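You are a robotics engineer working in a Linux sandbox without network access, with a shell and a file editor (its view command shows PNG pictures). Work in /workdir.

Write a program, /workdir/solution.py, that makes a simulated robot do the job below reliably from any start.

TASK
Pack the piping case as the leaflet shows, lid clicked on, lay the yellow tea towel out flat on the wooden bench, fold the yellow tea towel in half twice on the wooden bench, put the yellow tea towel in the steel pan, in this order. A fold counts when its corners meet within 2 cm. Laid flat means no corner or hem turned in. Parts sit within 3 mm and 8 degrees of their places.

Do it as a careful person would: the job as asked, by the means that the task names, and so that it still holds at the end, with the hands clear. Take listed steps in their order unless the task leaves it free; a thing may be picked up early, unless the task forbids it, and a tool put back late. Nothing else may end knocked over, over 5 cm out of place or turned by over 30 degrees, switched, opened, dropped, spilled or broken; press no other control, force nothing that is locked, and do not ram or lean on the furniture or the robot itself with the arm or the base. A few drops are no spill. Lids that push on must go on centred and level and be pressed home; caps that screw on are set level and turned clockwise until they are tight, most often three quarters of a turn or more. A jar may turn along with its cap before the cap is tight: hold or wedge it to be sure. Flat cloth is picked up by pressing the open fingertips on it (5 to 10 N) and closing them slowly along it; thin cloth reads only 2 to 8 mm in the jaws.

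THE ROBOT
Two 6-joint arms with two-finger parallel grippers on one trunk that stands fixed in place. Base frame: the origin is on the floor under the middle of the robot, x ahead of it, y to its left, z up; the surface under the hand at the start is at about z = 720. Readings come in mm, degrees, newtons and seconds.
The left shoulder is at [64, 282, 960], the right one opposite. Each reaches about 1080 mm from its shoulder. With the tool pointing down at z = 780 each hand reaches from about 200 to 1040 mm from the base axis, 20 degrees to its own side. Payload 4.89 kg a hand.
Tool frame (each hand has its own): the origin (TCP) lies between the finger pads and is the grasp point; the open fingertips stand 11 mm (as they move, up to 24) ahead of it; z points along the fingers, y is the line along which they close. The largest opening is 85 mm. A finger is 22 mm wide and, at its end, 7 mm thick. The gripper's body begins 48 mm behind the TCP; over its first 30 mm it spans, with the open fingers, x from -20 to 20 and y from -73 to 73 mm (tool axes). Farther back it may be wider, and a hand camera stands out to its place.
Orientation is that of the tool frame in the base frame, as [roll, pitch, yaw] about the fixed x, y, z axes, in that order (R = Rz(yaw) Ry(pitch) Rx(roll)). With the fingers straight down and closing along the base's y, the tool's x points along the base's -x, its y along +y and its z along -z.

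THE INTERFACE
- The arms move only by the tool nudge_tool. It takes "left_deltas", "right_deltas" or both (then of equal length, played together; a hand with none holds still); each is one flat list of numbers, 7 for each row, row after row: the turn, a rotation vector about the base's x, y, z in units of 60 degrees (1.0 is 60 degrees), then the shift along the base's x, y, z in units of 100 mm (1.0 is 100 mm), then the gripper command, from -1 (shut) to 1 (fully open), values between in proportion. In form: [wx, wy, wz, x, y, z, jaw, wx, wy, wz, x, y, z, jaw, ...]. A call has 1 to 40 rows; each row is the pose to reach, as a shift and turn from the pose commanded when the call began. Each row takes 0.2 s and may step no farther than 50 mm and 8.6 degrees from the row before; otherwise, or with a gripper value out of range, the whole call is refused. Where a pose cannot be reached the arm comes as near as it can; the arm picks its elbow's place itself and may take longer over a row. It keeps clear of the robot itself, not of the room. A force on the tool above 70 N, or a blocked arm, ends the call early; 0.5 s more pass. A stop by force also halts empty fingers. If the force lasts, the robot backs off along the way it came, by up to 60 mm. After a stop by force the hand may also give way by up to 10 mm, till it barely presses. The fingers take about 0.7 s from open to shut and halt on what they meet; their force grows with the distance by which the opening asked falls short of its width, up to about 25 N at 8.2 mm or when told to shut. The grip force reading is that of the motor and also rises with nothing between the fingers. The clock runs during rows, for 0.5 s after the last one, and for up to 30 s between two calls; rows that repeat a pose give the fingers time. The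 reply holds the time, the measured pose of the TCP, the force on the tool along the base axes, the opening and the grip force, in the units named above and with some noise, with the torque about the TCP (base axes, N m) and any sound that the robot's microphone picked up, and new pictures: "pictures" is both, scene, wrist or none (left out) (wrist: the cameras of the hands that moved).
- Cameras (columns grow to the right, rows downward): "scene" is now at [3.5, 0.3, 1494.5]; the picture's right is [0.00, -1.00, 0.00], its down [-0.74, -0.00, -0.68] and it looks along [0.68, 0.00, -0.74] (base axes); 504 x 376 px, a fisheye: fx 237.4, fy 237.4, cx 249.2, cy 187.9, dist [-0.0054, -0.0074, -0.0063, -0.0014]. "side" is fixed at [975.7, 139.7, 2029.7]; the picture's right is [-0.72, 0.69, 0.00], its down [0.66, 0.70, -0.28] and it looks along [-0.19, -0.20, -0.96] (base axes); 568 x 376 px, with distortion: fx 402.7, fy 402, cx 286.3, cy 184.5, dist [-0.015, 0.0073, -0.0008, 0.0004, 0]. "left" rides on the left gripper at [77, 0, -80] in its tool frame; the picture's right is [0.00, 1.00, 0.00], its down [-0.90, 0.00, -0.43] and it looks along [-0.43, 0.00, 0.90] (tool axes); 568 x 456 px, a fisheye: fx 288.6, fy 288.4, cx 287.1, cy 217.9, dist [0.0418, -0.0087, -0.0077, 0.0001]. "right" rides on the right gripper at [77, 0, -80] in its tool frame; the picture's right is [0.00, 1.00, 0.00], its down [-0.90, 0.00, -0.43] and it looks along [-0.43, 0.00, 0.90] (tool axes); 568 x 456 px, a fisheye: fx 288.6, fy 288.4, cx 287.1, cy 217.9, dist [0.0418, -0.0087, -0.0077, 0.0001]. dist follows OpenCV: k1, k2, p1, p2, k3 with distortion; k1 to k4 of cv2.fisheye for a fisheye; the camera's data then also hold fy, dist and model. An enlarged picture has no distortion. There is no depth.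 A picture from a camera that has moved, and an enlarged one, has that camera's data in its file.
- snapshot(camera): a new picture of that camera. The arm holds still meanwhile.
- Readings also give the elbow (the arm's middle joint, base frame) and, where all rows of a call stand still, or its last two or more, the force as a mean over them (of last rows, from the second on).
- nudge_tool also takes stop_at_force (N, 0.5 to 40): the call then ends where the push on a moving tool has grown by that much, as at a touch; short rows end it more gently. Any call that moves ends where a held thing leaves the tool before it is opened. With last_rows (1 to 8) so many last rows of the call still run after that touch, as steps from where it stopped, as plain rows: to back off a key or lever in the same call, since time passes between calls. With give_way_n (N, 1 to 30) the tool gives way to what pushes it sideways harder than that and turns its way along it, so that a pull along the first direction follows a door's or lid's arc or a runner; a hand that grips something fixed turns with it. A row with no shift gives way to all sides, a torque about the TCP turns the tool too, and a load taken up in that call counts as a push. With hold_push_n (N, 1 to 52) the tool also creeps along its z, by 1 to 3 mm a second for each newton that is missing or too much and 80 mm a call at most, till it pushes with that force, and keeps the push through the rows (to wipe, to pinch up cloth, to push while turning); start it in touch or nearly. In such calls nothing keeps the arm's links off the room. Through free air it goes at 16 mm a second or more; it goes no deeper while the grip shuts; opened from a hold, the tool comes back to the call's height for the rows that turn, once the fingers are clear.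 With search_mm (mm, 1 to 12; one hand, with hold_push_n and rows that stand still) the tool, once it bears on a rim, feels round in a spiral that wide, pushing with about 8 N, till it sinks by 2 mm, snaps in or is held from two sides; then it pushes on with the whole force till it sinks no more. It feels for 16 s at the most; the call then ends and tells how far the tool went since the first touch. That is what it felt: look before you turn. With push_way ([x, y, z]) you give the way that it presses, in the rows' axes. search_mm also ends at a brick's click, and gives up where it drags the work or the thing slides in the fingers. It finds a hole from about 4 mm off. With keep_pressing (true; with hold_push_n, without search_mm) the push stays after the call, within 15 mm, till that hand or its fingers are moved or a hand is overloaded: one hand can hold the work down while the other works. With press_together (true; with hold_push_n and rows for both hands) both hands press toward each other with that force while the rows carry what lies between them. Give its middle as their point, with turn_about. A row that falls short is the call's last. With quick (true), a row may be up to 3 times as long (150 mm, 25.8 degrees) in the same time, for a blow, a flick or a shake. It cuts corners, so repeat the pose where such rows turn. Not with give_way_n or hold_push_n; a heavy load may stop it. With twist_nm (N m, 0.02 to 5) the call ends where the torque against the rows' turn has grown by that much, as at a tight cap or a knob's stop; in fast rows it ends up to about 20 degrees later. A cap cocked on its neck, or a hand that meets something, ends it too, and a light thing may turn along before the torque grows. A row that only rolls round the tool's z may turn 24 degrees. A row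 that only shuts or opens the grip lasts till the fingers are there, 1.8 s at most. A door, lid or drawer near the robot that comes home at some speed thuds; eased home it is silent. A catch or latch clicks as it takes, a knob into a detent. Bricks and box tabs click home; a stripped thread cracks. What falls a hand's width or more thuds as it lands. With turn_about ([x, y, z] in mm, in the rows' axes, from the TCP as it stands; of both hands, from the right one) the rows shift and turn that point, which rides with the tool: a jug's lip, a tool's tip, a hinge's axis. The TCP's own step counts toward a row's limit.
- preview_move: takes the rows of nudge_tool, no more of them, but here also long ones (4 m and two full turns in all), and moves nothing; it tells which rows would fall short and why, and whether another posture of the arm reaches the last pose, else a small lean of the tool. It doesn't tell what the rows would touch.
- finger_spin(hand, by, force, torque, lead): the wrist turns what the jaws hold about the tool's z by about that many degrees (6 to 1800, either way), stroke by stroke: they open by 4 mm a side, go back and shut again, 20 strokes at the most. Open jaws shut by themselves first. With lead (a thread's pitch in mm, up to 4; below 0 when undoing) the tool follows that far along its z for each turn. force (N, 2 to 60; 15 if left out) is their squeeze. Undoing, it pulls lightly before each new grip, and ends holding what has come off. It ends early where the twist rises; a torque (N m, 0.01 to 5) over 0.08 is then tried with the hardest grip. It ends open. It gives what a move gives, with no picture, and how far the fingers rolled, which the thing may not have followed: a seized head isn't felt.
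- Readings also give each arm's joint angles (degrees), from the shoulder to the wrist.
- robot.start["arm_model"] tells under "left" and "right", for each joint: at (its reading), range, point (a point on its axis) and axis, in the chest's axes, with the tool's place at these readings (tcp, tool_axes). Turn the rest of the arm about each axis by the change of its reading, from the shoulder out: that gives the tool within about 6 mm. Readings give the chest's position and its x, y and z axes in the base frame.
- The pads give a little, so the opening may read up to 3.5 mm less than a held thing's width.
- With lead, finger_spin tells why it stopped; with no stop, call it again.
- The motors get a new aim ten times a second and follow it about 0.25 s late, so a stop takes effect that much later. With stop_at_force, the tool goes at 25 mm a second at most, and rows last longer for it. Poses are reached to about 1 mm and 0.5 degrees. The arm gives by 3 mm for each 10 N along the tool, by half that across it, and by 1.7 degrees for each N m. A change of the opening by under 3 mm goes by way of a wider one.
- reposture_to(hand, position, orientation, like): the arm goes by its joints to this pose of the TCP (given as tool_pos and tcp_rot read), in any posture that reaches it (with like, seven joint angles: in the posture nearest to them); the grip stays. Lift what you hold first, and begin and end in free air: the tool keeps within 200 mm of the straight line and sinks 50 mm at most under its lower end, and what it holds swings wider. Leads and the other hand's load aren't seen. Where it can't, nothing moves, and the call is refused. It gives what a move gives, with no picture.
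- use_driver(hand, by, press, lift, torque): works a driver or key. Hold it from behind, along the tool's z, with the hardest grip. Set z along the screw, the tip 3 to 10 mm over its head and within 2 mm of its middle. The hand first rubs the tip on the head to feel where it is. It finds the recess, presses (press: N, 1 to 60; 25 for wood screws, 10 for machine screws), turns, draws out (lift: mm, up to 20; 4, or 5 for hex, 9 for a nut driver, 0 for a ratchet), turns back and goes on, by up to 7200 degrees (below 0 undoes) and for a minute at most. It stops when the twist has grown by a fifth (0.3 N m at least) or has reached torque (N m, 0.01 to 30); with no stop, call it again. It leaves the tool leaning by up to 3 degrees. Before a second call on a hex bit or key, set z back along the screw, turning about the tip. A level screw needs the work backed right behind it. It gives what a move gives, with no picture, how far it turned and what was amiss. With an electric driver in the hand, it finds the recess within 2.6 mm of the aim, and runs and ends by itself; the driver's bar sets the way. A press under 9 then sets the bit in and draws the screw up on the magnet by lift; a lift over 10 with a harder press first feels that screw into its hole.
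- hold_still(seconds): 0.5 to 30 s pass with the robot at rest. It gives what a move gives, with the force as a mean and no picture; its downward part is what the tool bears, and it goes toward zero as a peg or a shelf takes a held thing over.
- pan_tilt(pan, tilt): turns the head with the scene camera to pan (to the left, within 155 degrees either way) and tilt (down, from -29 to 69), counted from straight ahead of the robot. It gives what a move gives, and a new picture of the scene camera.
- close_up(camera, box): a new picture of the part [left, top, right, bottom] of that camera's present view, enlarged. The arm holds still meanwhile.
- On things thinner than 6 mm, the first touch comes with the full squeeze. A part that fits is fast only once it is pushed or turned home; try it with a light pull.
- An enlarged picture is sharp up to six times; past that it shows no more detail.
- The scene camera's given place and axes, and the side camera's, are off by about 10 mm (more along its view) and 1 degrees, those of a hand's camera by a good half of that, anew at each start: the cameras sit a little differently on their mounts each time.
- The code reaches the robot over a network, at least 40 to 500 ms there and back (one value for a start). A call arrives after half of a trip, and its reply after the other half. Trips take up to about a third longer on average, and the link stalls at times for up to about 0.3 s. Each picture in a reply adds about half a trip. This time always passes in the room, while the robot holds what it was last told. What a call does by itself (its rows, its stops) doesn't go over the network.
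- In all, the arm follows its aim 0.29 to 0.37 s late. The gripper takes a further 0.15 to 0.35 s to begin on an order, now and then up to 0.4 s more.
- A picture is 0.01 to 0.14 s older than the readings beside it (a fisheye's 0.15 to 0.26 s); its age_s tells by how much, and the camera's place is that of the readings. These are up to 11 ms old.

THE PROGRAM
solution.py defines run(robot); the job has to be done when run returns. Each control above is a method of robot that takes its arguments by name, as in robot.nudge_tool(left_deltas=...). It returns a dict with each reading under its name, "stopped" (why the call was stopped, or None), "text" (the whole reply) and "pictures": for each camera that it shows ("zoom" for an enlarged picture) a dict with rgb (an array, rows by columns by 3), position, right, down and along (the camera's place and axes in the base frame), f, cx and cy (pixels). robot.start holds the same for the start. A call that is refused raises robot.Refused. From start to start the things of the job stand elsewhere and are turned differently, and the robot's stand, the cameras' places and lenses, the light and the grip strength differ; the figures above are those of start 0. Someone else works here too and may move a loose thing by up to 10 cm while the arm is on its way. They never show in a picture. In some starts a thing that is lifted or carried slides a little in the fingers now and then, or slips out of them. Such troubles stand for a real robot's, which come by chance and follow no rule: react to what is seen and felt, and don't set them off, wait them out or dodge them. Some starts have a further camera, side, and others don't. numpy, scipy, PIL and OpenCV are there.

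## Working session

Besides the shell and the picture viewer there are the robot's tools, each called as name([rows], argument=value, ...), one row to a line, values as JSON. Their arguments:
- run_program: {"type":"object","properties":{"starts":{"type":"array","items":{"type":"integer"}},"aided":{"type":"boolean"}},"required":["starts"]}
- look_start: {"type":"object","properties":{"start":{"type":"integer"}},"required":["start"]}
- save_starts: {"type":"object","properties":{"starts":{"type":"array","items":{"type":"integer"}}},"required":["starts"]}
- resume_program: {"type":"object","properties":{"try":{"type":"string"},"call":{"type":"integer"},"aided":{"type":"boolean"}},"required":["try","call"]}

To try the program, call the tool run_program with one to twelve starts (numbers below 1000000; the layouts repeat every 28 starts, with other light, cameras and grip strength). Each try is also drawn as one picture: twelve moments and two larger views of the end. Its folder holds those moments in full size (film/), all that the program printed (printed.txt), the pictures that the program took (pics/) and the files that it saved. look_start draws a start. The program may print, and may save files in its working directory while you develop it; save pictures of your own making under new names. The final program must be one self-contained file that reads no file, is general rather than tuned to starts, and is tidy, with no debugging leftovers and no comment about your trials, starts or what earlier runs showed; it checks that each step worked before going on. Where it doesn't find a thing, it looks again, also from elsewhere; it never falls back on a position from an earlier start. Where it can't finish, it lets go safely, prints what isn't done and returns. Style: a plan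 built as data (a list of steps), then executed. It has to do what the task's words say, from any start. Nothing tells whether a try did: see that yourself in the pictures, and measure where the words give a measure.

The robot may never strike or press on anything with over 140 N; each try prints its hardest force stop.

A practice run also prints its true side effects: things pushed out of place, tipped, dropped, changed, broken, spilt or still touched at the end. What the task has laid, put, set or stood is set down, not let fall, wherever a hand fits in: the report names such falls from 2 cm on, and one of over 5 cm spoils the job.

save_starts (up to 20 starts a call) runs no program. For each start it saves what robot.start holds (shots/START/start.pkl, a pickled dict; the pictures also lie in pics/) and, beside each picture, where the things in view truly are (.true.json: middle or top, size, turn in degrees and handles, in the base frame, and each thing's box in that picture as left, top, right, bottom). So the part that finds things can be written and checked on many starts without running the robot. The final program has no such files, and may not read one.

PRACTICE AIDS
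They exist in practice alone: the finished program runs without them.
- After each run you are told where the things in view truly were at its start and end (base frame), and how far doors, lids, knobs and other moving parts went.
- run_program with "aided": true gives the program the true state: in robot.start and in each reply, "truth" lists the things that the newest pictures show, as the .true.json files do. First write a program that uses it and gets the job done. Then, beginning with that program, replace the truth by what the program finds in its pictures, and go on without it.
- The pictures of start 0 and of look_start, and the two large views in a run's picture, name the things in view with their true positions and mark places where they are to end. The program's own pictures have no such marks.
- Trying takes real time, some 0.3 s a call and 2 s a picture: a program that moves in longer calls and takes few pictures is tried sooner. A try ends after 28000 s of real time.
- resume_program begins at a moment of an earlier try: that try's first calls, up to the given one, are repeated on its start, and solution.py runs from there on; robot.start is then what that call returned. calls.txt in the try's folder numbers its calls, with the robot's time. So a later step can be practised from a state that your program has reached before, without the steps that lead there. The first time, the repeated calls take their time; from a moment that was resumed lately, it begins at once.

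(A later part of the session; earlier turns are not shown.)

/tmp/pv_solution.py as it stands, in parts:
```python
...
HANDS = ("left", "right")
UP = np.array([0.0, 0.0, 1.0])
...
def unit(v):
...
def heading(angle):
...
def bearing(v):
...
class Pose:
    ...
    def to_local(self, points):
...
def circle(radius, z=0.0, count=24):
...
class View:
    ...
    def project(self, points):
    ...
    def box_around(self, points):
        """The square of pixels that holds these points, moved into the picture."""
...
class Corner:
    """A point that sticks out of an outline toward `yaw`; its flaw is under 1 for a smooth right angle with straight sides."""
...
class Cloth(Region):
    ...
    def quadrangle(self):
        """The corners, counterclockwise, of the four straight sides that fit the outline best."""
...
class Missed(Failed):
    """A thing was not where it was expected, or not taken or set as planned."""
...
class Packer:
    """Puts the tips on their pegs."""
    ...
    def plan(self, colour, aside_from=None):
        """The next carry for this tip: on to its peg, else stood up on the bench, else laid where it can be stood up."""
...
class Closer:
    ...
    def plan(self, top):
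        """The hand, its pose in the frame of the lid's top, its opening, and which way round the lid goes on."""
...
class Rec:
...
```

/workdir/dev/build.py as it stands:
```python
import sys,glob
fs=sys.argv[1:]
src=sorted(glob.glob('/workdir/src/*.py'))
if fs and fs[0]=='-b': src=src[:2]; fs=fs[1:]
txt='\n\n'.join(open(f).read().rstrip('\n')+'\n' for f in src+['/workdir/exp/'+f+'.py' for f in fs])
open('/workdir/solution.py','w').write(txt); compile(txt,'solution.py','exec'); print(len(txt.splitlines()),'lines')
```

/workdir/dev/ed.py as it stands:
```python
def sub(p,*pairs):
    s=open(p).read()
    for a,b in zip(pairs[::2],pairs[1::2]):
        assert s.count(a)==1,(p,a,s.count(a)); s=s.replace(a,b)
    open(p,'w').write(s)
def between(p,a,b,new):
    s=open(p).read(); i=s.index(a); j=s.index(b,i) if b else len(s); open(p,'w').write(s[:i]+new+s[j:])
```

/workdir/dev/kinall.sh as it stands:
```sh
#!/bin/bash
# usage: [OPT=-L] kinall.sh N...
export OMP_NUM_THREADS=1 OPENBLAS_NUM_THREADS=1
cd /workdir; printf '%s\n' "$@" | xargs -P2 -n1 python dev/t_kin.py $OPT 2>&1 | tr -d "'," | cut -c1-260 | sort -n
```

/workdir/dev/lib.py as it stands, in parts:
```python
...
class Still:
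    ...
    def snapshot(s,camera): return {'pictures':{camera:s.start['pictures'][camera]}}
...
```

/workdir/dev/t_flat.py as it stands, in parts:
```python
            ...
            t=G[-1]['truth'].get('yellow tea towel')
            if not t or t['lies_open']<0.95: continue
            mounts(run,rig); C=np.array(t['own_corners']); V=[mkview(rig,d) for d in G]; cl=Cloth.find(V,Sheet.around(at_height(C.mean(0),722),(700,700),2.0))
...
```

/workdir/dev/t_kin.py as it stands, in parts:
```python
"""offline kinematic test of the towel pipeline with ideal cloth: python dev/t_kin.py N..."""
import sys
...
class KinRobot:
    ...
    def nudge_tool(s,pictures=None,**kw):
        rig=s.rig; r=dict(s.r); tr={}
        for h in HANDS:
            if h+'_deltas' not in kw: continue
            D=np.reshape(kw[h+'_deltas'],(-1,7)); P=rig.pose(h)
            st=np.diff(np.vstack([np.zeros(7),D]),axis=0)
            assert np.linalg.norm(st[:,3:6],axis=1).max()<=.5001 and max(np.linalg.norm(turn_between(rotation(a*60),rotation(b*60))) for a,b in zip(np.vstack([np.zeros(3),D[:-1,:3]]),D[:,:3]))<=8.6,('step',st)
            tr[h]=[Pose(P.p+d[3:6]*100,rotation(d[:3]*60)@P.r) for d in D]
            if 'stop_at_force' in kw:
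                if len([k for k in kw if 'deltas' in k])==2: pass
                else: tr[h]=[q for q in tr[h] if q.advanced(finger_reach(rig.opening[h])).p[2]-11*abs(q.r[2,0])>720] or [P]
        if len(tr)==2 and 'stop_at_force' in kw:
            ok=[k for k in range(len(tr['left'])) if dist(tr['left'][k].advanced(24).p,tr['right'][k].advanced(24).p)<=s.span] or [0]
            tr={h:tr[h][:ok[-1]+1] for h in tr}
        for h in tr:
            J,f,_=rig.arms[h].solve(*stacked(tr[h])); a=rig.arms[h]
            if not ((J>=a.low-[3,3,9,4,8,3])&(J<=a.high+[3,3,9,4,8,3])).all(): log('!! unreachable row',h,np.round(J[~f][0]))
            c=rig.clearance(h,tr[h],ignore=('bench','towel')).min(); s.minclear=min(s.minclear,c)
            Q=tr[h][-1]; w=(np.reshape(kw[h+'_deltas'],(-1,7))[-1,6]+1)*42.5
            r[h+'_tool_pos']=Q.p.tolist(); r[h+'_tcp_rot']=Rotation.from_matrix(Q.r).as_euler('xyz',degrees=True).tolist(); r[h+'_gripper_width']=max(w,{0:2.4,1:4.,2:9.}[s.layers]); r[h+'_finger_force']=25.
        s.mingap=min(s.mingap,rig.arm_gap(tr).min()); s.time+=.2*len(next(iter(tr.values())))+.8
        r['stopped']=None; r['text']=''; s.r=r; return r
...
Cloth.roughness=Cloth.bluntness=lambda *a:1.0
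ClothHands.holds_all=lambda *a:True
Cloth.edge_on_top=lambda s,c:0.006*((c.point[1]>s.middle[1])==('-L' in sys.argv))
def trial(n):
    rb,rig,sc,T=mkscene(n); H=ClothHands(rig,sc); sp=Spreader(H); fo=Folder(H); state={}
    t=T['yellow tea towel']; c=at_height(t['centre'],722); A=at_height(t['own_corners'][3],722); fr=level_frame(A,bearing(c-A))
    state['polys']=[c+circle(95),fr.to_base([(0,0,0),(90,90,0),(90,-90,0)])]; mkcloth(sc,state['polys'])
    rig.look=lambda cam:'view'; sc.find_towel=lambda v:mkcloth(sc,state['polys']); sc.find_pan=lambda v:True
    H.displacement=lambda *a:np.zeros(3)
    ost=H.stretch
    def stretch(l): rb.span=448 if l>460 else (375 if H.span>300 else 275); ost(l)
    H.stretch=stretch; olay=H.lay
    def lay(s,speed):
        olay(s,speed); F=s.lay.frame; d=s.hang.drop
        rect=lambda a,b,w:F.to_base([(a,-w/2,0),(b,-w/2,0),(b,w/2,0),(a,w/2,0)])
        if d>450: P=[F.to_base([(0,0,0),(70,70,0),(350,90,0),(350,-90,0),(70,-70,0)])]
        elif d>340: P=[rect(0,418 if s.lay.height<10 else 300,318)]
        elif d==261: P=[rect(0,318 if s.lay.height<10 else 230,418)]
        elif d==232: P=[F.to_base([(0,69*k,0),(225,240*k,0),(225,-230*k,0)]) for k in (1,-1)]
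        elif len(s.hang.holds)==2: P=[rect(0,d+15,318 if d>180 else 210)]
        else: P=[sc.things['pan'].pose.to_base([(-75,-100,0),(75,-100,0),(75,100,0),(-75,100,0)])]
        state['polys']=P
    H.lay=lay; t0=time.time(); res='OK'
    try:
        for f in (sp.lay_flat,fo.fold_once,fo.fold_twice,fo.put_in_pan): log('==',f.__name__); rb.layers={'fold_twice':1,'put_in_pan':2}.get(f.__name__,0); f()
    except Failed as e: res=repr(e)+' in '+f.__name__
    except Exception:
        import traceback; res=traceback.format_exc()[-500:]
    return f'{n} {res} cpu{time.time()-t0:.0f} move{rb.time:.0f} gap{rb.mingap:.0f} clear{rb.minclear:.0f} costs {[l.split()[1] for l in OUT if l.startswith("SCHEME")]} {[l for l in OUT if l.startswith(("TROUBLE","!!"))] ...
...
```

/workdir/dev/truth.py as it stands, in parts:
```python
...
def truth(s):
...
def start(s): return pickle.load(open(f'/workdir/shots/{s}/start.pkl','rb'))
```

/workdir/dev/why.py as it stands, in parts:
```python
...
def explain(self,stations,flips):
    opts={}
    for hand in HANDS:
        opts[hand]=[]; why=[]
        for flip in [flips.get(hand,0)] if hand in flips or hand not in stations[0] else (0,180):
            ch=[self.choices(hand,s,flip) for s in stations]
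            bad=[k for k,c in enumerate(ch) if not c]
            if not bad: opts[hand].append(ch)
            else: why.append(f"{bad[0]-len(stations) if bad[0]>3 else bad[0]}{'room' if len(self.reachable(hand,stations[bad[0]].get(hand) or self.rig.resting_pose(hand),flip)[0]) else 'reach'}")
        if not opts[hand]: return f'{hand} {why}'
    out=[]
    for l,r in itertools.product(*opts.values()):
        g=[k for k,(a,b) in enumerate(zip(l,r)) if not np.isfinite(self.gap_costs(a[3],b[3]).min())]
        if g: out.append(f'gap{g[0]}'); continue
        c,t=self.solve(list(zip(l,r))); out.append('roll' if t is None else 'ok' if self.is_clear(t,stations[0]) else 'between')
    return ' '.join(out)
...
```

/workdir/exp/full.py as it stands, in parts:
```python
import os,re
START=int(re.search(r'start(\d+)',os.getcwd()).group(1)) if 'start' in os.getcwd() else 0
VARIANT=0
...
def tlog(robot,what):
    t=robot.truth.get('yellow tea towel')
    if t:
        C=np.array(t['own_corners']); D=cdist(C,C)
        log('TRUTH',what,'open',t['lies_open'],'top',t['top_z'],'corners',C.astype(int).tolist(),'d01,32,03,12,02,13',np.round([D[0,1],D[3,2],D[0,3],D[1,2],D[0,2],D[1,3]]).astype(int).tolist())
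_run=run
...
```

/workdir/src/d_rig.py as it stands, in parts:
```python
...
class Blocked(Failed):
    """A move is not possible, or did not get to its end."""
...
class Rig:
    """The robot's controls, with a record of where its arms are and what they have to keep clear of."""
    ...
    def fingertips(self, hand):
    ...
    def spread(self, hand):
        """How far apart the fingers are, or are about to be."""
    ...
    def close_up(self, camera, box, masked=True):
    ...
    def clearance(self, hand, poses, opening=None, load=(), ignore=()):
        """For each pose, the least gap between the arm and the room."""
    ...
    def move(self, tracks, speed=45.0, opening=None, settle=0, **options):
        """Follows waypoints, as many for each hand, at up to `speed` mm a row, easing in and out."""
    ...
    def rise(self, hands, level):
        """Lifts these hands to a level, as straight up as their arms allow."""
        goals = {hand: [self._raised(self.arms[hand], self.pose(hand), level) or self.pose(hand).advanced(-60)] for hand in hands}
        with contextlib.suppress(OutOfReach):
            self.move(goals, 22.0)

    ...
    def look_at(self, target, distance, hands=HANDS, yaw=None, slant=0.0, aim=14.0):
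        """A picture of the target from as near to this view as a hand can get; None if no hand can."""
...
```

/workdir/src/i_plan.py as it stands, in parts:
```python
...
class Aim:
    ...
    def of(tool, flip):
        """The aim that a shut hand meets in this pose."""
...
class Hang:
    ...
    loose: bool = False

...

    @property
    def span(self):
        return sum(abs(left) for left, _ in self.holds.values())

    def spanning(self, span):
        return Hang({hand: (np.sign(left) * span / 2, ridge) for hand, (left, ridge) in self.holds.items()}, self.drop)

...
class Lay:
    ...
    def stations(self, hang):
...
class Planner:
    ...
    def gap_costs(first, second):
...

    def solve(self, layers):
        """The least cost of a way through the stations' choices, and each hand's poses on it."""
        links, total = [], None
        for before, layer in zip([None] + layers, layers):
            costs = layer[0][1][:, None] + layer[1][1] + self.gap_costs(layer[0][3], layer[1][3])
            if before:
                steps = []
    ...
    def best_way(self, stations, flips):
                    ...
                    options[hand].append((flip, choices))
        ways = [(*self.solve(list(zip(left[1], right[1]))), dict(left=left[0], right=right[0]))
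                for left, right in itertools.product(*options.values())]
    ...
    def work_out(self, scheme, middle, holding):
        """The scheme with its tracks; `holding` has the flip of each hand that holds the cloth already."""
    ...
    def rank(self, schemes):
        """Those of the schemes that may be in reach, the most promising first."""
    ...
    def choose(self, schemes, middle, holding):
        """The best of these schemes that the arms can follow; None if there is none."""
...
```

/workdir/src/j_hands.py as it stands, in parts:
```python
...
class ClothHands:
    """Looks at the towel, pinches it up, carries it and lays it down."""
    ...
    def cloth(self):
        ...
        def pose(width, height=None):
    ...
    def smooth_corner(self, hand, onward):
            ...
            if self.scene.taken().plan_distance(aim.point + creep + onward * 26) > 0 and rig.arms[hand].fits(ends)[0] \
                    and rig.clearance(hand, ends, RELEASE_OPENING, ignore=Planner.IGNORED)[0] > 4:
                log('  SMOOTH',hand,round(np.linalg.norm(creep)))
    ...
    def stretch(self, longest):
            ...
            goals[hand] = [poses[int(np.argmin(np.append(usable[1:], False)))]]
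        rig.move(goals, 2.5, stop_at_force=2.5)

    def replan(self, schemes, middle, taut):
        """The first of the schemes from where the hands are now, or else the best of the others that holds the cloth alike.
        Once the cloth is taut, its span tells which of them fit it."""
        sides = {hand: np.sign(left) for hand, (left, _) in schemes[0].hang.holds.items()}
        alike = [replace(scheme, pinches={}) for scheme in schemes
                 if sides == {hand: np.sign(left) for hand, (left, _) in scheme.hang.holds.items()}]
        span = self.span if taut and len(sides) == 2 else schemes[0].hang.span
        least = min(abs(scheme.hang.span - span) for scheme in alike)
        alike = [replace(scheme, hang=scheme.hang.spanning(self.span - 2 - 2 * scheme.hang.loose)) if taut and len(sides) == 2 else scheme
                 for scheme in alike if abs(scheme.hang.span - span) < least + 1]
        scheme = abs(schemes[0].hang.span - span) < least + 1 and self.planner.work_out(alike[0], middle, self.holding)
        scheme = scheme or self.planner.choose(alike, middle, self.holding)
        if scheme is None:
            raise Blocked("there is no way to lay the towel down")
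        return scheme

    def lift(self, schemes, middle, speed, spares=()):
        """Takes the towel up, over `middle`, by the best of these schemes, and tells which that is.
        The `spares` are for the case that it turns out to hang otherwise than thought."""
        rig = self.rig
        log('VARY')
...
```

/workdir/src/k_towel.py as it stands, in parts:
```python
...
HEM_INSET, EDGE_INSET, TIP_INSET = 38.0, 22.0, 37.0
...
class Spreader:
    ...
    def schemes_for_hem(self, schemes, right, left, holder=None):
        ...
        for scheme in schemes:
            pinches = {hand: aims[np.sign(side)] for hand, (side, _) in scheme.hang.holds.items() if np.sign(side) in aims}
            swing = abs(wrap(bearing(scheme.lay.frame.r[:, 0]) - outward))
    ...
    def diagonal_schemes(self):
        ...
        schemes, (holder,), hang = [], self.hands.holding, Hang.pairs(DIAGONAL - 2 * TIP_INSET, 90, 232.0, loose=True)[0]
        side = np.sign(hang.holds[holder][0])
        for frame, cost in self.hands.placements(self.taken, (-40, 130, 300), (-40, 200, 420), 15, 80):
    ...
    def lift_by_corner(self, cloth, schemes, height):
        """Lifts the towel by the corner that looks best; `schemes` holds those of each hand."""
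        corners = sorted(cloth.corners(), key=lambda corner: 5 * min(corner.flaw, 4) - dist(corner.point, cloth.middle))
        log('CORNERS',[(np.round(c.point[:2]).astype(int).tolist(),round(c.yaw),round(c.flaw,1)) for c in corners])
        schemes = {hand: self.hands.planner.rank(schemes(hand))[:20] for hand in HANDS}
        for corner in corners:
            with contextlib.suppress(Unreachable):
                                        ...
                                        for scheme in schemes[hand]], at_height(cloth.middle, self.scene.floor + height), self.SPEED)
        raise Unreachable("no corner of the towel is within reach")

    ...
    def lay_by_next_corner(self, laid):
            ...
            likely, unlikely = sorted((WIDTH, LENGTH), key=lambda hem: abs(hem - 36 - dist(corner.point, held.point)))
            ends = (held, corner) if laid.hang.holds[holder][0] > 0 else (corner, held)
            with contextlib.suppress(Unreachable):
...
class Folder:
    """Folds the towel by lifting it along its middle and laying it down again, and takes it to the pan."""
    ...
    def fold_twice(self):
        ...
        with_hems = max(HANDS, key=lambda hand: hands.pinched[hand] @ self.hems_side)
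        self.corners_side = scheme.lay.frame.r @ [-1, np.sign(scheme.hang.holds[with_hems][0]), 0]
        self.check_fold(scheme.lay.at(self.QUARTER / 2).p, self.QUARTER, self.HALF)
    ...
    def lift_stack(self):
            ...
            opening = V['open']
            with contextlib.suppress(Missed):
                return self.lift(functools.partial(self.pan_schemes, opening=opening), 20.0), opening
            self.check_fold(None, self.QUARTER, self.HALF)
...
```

```bash
cd /workdir; python - <<'E'
exec(open('/workdir/dev/ed.py').read())
between('src/j_hands.py','''    def replan(self, schemes, middle, taut):''','''    def lift(self''','''    def replan(self, schemes, middle, taut):
        """The first of the schemes from where the hands are now, or else the best of the others that holds the cloth alike.
        Once the cloth is taut, its span tells which of them fit it: a pleat may shorten it, but it hardly stretches."""
        def misfit(scheme):
            return max(scheme.hang.span - span, 3 * (span - scheme.hang.span))

        first, measured = schemes[0], taut and len(self.holding) == 2
        span = self.span if measured else first.hang.span
        alike = [replace(scheme, pinches={}) for scheme in schemes if scheme.hang.sides == first.hang.sides]
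        limit = min(map(misfit, alike)) + 1
        for slack in (2 + 2 * first.hang.loose, 28):
            fitting = [replace(scheme, hang=scheme.hang.spanning(span - slack)) if measured else scheme
                       for scheme in alike if misfit(scheme) < limit]
            scheme = misfit(first) < limit and self.planner.work_out(fitting[0], middle, self.holding)
            scheme = scheme or self.planner.choose(fitting, middle, self.holding)
            if scheme:
                return scheme
        raise Blocked("there is no way to lay the towel down")

''')
sub('src/i_plan.py','''    def spanning(self, span):''','''    @property
    def sides(self):
        return {hand: np.sign(left) for hand, (left, _) in self.holds.items()}

    def spanning(self, span):''')
sub('src/k_towel.py','with contextlib.suppress(Missed):\n                return self.lift(functools','with contextlib.suppress(Missed, Unreachable):\n                return self.lift(functools',
'''        """Lifts the towel by the corner that looks best; `schemes` holds those of each hand."""
''','''        """Lifts the towel by the corner that looks best, or else by its middle; `schemes` holds those of each hand."""
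''','''        schemes = {hand: self.hands.planner.rank(schemes(hand))[:20] for hand in HANDS}
''','''        corners += [Corner(cloth.middle + heading(yaw) * TIP_INSET, yaw, np.inf) for yaw in (0, 90)]
        schemes = {hand: self.hands.planner.rank(schemes(hand))[:20] for hand in HANDS}
''','"no corner of the towel is within reach"','"the towel is not within reach"',
'side = np.sign(hang.holds[holder][0])','side = hang.sides[holder]',
'np.sign(scheme.hang.holds[with_hems][0])','scheme.hang.sides[with_hems]',
'laid.hang.holds[holder][0] > 0','laid.hang.sides[holder] > 0',
'{hand: aims[np.sign(side)] for hand, (side, _) in scheme.hang.holds.items() if np.sign(side) in aims}','{hand: aims[side] for hand, side in scheme.hang.sides.items() if side in aims}')
sub('dev/t_kin.py','ClothHands.holds_all=lambda *a:True','ClothHands.holds_all=lambda *a:True; Folder.pan_has_moved=lambda *a:"-M" in sys.argv','(375 if H.span>300 else 275)','(384 if H.span>300 else 281)','rb.span=448','rb.span=470')
E
cat > exp/cloth.py <<'E'
import os,re,random
START=int(re.search(r'start(\d+)',os.getcwd()).group(1)) if 'start' in os.getcwd() else 0
CAP=3300; AGAIN=2300; SKIP=True
V=dict(back=12,hem=45,lean1=50,lean2=48,force2=9,step=5.5,open=64,force4=8)
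G={'putback':0}; RND=random.Random(START)
class TimeUp(BaseException): pass
_log=log
def tlog(robot,what):
    t=robot.truth.get('yellow tea towel')
    if t:
        C=np.array(t['own_corners']); D=cdist(C,C)
        _log('TRUTH',what,'open',t['lies_open'],'top',t['top_z'],'corners',C.astype(int).tolist(),'d01,32,03,12,02,13',np.round([D[0,1],D[3,2],D[0,3],D[1,2],D[0,2],D[1,3]]).astype(int).tolist())
def peek(what):
    rig=G['rig']; robot=rig.robot; robot.tag=what; robot.truth.pop('yellow tea towel',None)
    tips=np.array([rig.fingertips(h) for h in HANDS]); mid=tips.mean(0)
    try:
        if what=='taut':
            if 'head' not in G: G['head']=rig.look('scene')
            c=G['head'].project(mid-UP*140); r=min(237*330/np.linalg.norm(mid-UP*140-[0,0,1494]),150); c=np.clip(c,r,np.array([503,375])-r)
            robot.close_up(camera='scene',box=[int(c[0]-r),int(c[1]-r),int(c[0]+r),int(c[1]+r)])
        else:
            for h in HANDS: robot.snapshot(camera=h)
    except robot.Refused as e: _log('peek refused',e)
    tlog(robot,what); _log('  tips',tips.astype(int).tolist()); robot.tag=''
def log(*a):
    if a[0]=='VARY':
        V.update(back=RND.choice([4,14]),hem=RND.choice([35,55]),force2=RND.choice([9,13]))
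        return _log('VARY',f"b{V['back']} h{V['hem']}")
    if a[0]=='GVARY':
        V.update(open=RND.choice([48,64,84]),force4=RND.choice([7,12]),step=RND.choice([5,7]))
        return _log('GVARY',f"o{V['open']} f{V['force4']} s{V['step']}")
    if a[0]=='PEEK': return 'rig' in G and a[1] and peek(a[1])
    _log(*a)
def closeups(folder):
    rig=folder.hands.rig; robot=rig.robot; t=robot.truth.get('yellow tea towel'); cloth=folder.hands.cloth
    if not t: return
    Q=cloth.quadrangle(); free=Q[np.argmin(np.linalg.norm(Q-np.median(t['own_corners'],0),axis=1))]; inward=unit(Q.mean(0)-free)
    for tag,target,d,kw in (('top',free+inward*35,200,{}),('slant',free+inward*15,190,dict(yaw=bearing(inward),slant=50))):
        robot.tag=tag; v=rig.look_at(target,d,**kw)
        if v: robot.tag=tag+'zoom'; rig.close_up(v.camera,v.box_around(free+inward*12+circle(48.)))
    robot.tag=''
_run=run
def run(robot):
    import traceback
    robot=Rec(robot); ow=ClothHands.watch; ol=Rig.look; op=Packer.pack_tip; of=Folder.put_in_pan; oc=Folder.check_fold; oh=ClothHands.holds_all; om=Folder.pan_has_moved
    def watch(self,place=None):
        G['rig']=self.rig; robot.tag='watch'; c=ow(self,place); tlog(robot,'watch'); robot.tag=''; return c
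    def look(self,camera):
        if time.time()-robot.t0>CAP: raise TimeUp()
        return ol(self,camera)
    def pack_tip(self,colour):
        t=self.things.get(colour)
        if SKIP and t is not None and self.scene.bench.pose.to_local(t.pose.p)[1]>235: return
        op(self,colour)
    def check_fold(self,place,halved,across):
        try: oc(self,place,halved,across)
        finally:
            if halved==self.QUARTER and time.time()-robot.t0<CAP-30: closeups(self)
    def holds_all(self,hand,aim):
        robot.tag='gather'; ok=oh(self,hand,aim); tlog(robot,'gather'); _log('  tips',[self.rig.fingertips(hand).astype(int).tolist()]); robot.tag=''
        if ok and G['putback']>0: G['putback']-=1; _log('PUTBACK'); return False
        return ok
    def pan_has_moved(self,hand):
        robot.tag='overpan'; r=om(self,hand); tlog(robot,'overpan'); robot.tag=''; return r
    def put_in_pan(self):
        G['putback']=RND.choice([0,0,1,2]); of(self)
        if time.time()-robot.t0<AGAIN: raise Missed('once more, for practice')
    ClothHands.watch=watch; Rig.look=look; Packer.pack_tip=pack_tip; Folder.put_in_pan=put_in_pan; Folder.check_fold=check_fold; ClothHands.holds_all=holds_all; Folder.pan_has_moved=pan_has_moved
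    try: _run(robot)
    except TimeUp: log('TIMEUP'); print('TIMEUP')
    except Exception: log(traceback.format_exc()); print('CRASH')
_exec=execute
def execute(plan,let_go,restarts=8):
    left=_exec(plan,let_go,restarts)
    return left[:1]+_exec(plan[-4:],let_go,restarts) if 4<len(left)<len(plan) else left
E
python dev/build.py rec cloth; python dev/lint.py; export OMP_NUM_THREADS=1; (timeout 150 python dev/t_kin.py 7 > /tmp/k7.txt 2>&1 &); timeout 150 python dev/t_kin.py 16 0 -M 2>&1 | cut -c1-300; sleep 1; cut -c1-300 /tmp/k7.txt
```

```text
3105 lines
16 OK cpu26 move248 gap40 clear2 costs ['60', '36', '291', '120', '137', '14', '14'] []
0 OK cpu29 move258 gap32 clear20 costs ['45', '49', '247', '81', '142', '10', '10'] []
```

```bash
cd /workdir; python - <<'E'
exec(open('/workdir/dev/ed.py').read())
sub('dev/t_kin.py',"s.minclear=min(s.minclear,c)","s.minclear=min(s.minclear,c)\n            if c<6: log('!! close',h,round(c),[n for n in rig.things if n!='towel' and rig.clearance(h,tr[h],ignore=('bench','towel',n)).min()>c+.1],len(tr[h]),np.round(tr[h][-1].p),rig.spread(h))")
E
export OMP_NUM_THREADS=1; timeout 150 python dev/t_kin.py 16 2>&1 | cut -c1-300; grep -B4 '!!' /tmp/kin16.txt | cut -c1-200; cut -c1-300 /tmp/k7.txt
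```

```text
16 OK cpu26 move247 gap40 clear2 costs ['60', '36', '291', '120', '137', '14'] ["!! close left 2 ['case'] 10 [673. 164. 746.] 46.0", "!! close left 2 ['case'] 1 [673. 164. 746.] 46.0"]
  span 382 expected 368
PEEK taut
PEEK laid
  SMOOTH left 21
!! close left 2 ['case'] 10 [673. 164. 746.] 46.0
!! close left 2 ['case'] 1 [673. 164. 746.] 46.0
  SMOOTH right 32
!! close left 2 ['case'] 4 [673. 164. 746.] 46.0
!! close left 5 ['lid'] 6 [673. 164. 840.] 46.0
```

```bash
cd /workdir; sed -i 's/ignore=Planner.IGNORED)\[0\] > 4:/ignore=Planner.IGNORED)[0] > 7:/' src/j_hands.py; export OMP_NUM_THREADS=1; (timeout 100 python dev/why.py 7 > /tmp/w7.txt 2>&1 &); timeout 45 python -u dev/t_kin.py 7 -v 2>&1 | grep -v "PEEK\|VARY\|PINCH" | cut -c1-230 | head -30; cut -c1-200 /tmp/w7.txt
```

```text
== lay_flat
FLAT? [169. 189. 187. 166.] needs [249. 130. 231. 153.] blunt 27 wavy 27 area 0.239 room 58 1.0
HEMS [([694, 61], 90, 0.2)]
CORNERS [([694, 61], 90, 0.2)]
  plan 40 40 6 [33, 34, 34, 35] 1
SCHEME 33 {'right': ([694, 24, 721], 90)} [118. 120.] -90  130.0 0 {'r': [0, 0, 0, 0, 0, 0, 0, 0, 0, 0, 0, 0, 0, 0, 0]}
ENDS [([-2, 0], 0.3)]
  plan 280 110 6 [52, 53, 85, 83, 124] 3
SCHEME 52 {'left': ([562, -80, 721], 135)} [46. 16.] 0 edge 120.0 441 {'r': [0, 0, 0, 0, 0, 0, 0, 0, 0, 0, 0], 'l': [0, 0, 0, 0, 0, 0, 0, 0, 0, 0, 0]}
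  span 470 expected 441
NEXT right [([-2, 69], 0.2, 358, np.float64(6.0)), ([-2, -70], 0.3, 252, np.float64(6.0))]
  plan 27 27 8 [261, 266, 279, 284] 4
SCHEME 261 {'left': ([537, -98, 721], -188)} [222. 176.] -90  7.0 368 {'r': [0, 0, 0, 0, 12, 12, 12, 12, 12, 12, 12, 22, 22, 22, 12], 'l': [0, 0, 0, 0, 0, 12, 24, 24, 24, 36, 36, 45, 45, 45, 36]}
  span 382 expected 368
  plan 28 28 27 [] 4
  plan 28 28 27 [] 5
TROUBLE Blocked('there is no way to lay the towel down')
  plan 107 98 6 [13, 12, 23, 27, 33] 1
SCHEME 12 {} [285.  56.] 180  20.0 0 {'l': [12, 12, 12, 12, 12, 12, 12, 0, 0, 0, 0, 0, 0]}
FLAT? [334. 183. 333. 134.] needs [ 84. 136.  85. 185.] blunt 35 wavy 35 area 0.397 room -67 1.0
HEMS [([517, -294], -88, 0.4), ([702, 19], 45, 0.2), ([388, -165], 177, 0.4)]
CORNERS [([702, 19], 45, 0.2), ([517, -294], -88, 0.4), ([388, -165], 177, 0.4)]
  plan 40 40 6 [33, 34, 34, 35] 1
SCHEME 33 {'right': ([676, -7, 721], 45)} [118. 120.] -90  130.0 0 {'r': [0, 0, 0, 0, 0, 0, 0, 0, 0, 0, 0, 0, 0, 0]}
ENDS [([-2, 0], 0.3)]
  plan 280 110 6 [52, 53, 85, 83, 124] 2
SCHEME 52 {'left': ([562, -80, 721], 135)} [46. 16.] 0 edge 120.0 441 {'r': [0, 0, 0, 0, 0, 0, 0, 0, 0, 0, 0], 'l': [0, 0, 0, 0, 0, 0, 0, 0, 0, 0, 0]}
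  span 470 expected 441
NEXT right [([-2, 69], 0.2, 358, np.float64(6.0)), ([-2, -70], 0.3, 252, np.float64(6.0))]
  plan 27 27 8 [261, 266, 279, 284] 3
28 28 SCHEME 33 {'right': ([694, 24, 721], 90)} [118. 120.] -90  130.0 0 {'r': [0, 0, 0, 0, 0, 0, 0, 0, 0, 0, 0, 0, 0, 0, 0]}
SCHEME 52 {'left': ([562, -80, 721], 135)} [46. 16.] 0 edge 120.0 441 {'r': [0, 0, 0, 0, 0, 0, 0, 0, 0, 0, 0], 'l': [0, 0, 0, 0, 0, 0, 0, 0, 0, 0, 0]}
SCHEME 261 {'left': ([537, -98, 721], -188)} [222. 176.] -90  7.0 368 {'r': [0, 0, 0, 0, 12, 12, 12, 12, 12, 12, 12, 22, 22, 22, 12], 'l': [0, 0, 0, 0, 0, 12, 24, 24, 24, 36, 36, 45, 45, 45, 36]}
[222. 176.] -90 7.0 seq ['ok ok ok ok', 'ok ok ok ok'] main gap0
[ 222. -112.] 90 7.0 seq ['gap0 gap0 gap0 gap0', 'ok ok ok ok'] main gap0
[ 222. -144.] 90 7.0 seq ['gap0 gap0 gap0 gap0', 'ok ok ok ok'] main gap0
[230. 152.] -90 7.0 seq ["right ['0room', '0room']", "left ['0room', '0room']"] main gap0
[222. 208.] -90 7.0 seq ['ok ok ok ok', 'gap0 gap0 gap0 gap0'] main gap0
[222. 152.] -90 7.0 seq ["right ['0room', '0room']", "left ['0room', '0room']"] main gap0
[246. 208.] -98 7.0 seq ['ok ok ok ok', 'ok ok ok ok'] main gap0
[ 222. -160.] 90 7.0 seq ["left ['0room', '0room']", "right ['0room', '0room']"] main gap0
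[230. 176.] -90 20.0 seq [] main gap0
[ 222. -112.] 90 20.0 seq [] main gap0
[262. 112.] -112 20.0 seq [] main gap0
[206. 176.] -90 20.0 seq [] main gap0
[206. -32.] 90 20.0 seq [] main gap0
[ 206. -120.] 90 20.0 seq [] main gap0
```

```bash
cd /workdir; python - <<'E'
exec(open('/workdir/dev/ed.py').read())
sub('src/i_plan.py','''    def solve(self, layers):
        """The least cost of a way through the stations' choices, and each hand's poses on it."""''','''    def solve(self, layers, standing):
        """The least cost of a way through the stations' choices, and each hand's poses on it.
        Hands that are `standing` at the first station already have no choice there."""''',
'''            costs = layer[0][1][:, None] + layer[1][1] + self.gap_costs(layer[0][3], layer[1][3])
''','''            costs = layer[0][1][:, None] + layer[1][1] + (self.gap_costs(layer[0][3], layer[1][3]) if before or not standing else 0)
''','''        ways = [(*self.solve(list(zip(left[1], right[1]))), dict''','''        standing = all(isinstance(stations[0].get(hand), Pose) for hand in HANDS)
        ways = [(*self.solve(list(zip(left[1], right[1])), standing), dict''')
sub('src/j_hands.py','''        rig.move(goals, 2.5, stop_at_force=2.5)''','''        with contextlib.suppress(OutOfReach):
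            rig.move(goals, 2.5, stop_at_force=2.5)''')
sub('dev/why.py','self.solve(list(zip(l,r)))','self.solve(list(zip(l,r)),False)')
E
export OMP_NUM_THREADS=1; (timeout 100 python dev/t_kin.py 21 -L > /tmp/w7.txt 2>&1 &); timeout 60 python -u dev/t_kin.py 7 -v 2>&1 | grep -v "PEEK\|VARY\|PINCH" | cut -c1-230 | sed -n 12,45p; cut -c1-200 /tmp/w7.txt
```

```text
  plan 27 27 8 [261, 266, 279, 284] 3
SCHEME 261 {'left': ([537, -98, 721], -188)} [222. 176.] -90  7.0 368 {'r': [0, 0, 0, 0, 12, 12, 12, 12, 12, 12, 12, 22, 22, 22, 12], 'l': [0, 0, 0, 0, 0, 12, 24, 24, 24, 36, 36, 45, 45, 45, 36]}
  span 382 expected 368
  SMOOTH right 36
FLAT? [420. 320. 420. 320.] needs [-2. -1. -2. -1.] blunt 4 wavy 4 area 1.054 room 10 1.0
== fold_once
  plan 350 272 4 [80, 85, 109, 86, 89] 3
SCHEME 80 {'right': ([782, -152, 721], -45), 'left': ([587, 43, 721], -225)} [262.  32.] 180  6.0 276 {'l': [0, 0, 0, 12, 24, 50, 50, 50, 50, 50, 50], 'r': [0, 0, 0, 12, 24, 50, 50, 50, 50, 50, 50]}
FOLD? [212. 212. 320. 320.] [ 3.4  4.2 -0.6  4.2]
== fold_twice
  plan 1316 1135 6 [295, 230, 282, 124, 247] 3
SCHEME 124 {'left': ([680, -38, 721], 45), 'right': ([568, -150, 721], -135)} [22. 32.] 0 edge 9.0 158 {'l': [10, 12, 12, 12, 12, 12, 24, 36, 48, 48, 48, 49, 49], 'r': [0, 0, 0, 0, 0, 0, 0, 12, 36, 36, 36, 48, 48]}
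FOLD? [164. 164. 212. 212.] [4.2 3.4 3.4 3.4]
== put_in_pan
  plan 4 2 1 [51, 28] 0
SCHEME 28 {'right': ([494, -107, 722], -135)} [ 127. -327.] 12  12.0 0 {'r': [0, 0, 0, 0, 0, 0, 0, 0, 0, 0, 0, 0, 12, 12, 12]}
  GATHER right 9.0 25.0
FOLD? [151. 152. 201. 203.] [2.7 2.7 2.7 2.7]
PAN? [[76.0, -102.0], [76.0, 101.0], [-76.0, 101.0], [-76.0, -100.0]]
7 OK cpu26 move240 gap4 clear11 costs ['33', '52', '261', '80', '124', '28'] []
21 OK cpu22 move253 gap31 clear9 costs ['30', '65', '199', '135', '317', '72'] []
```

```bash
cd /workdir; python dev/build.py rec cloth; python dev/lint.py; rm -rf /tmp/src030; cp -r src /tmp/src030; sed -i 's/xargs -P2 -n1 python/xargs -P2 -n1 timeout 150 python/' dev/kinall.sh; (bash dev/kinall.sh $(seq 0 21) 23 24 25 26 27 > /tmp/kinall.txt 2>&1; OPT=-L bash dev/kinall.sh $(seq 0 27) > /tmp/kinallL.txt 2>&1) > /dev/null 2>&1 &
```

```text
3108 lines
```

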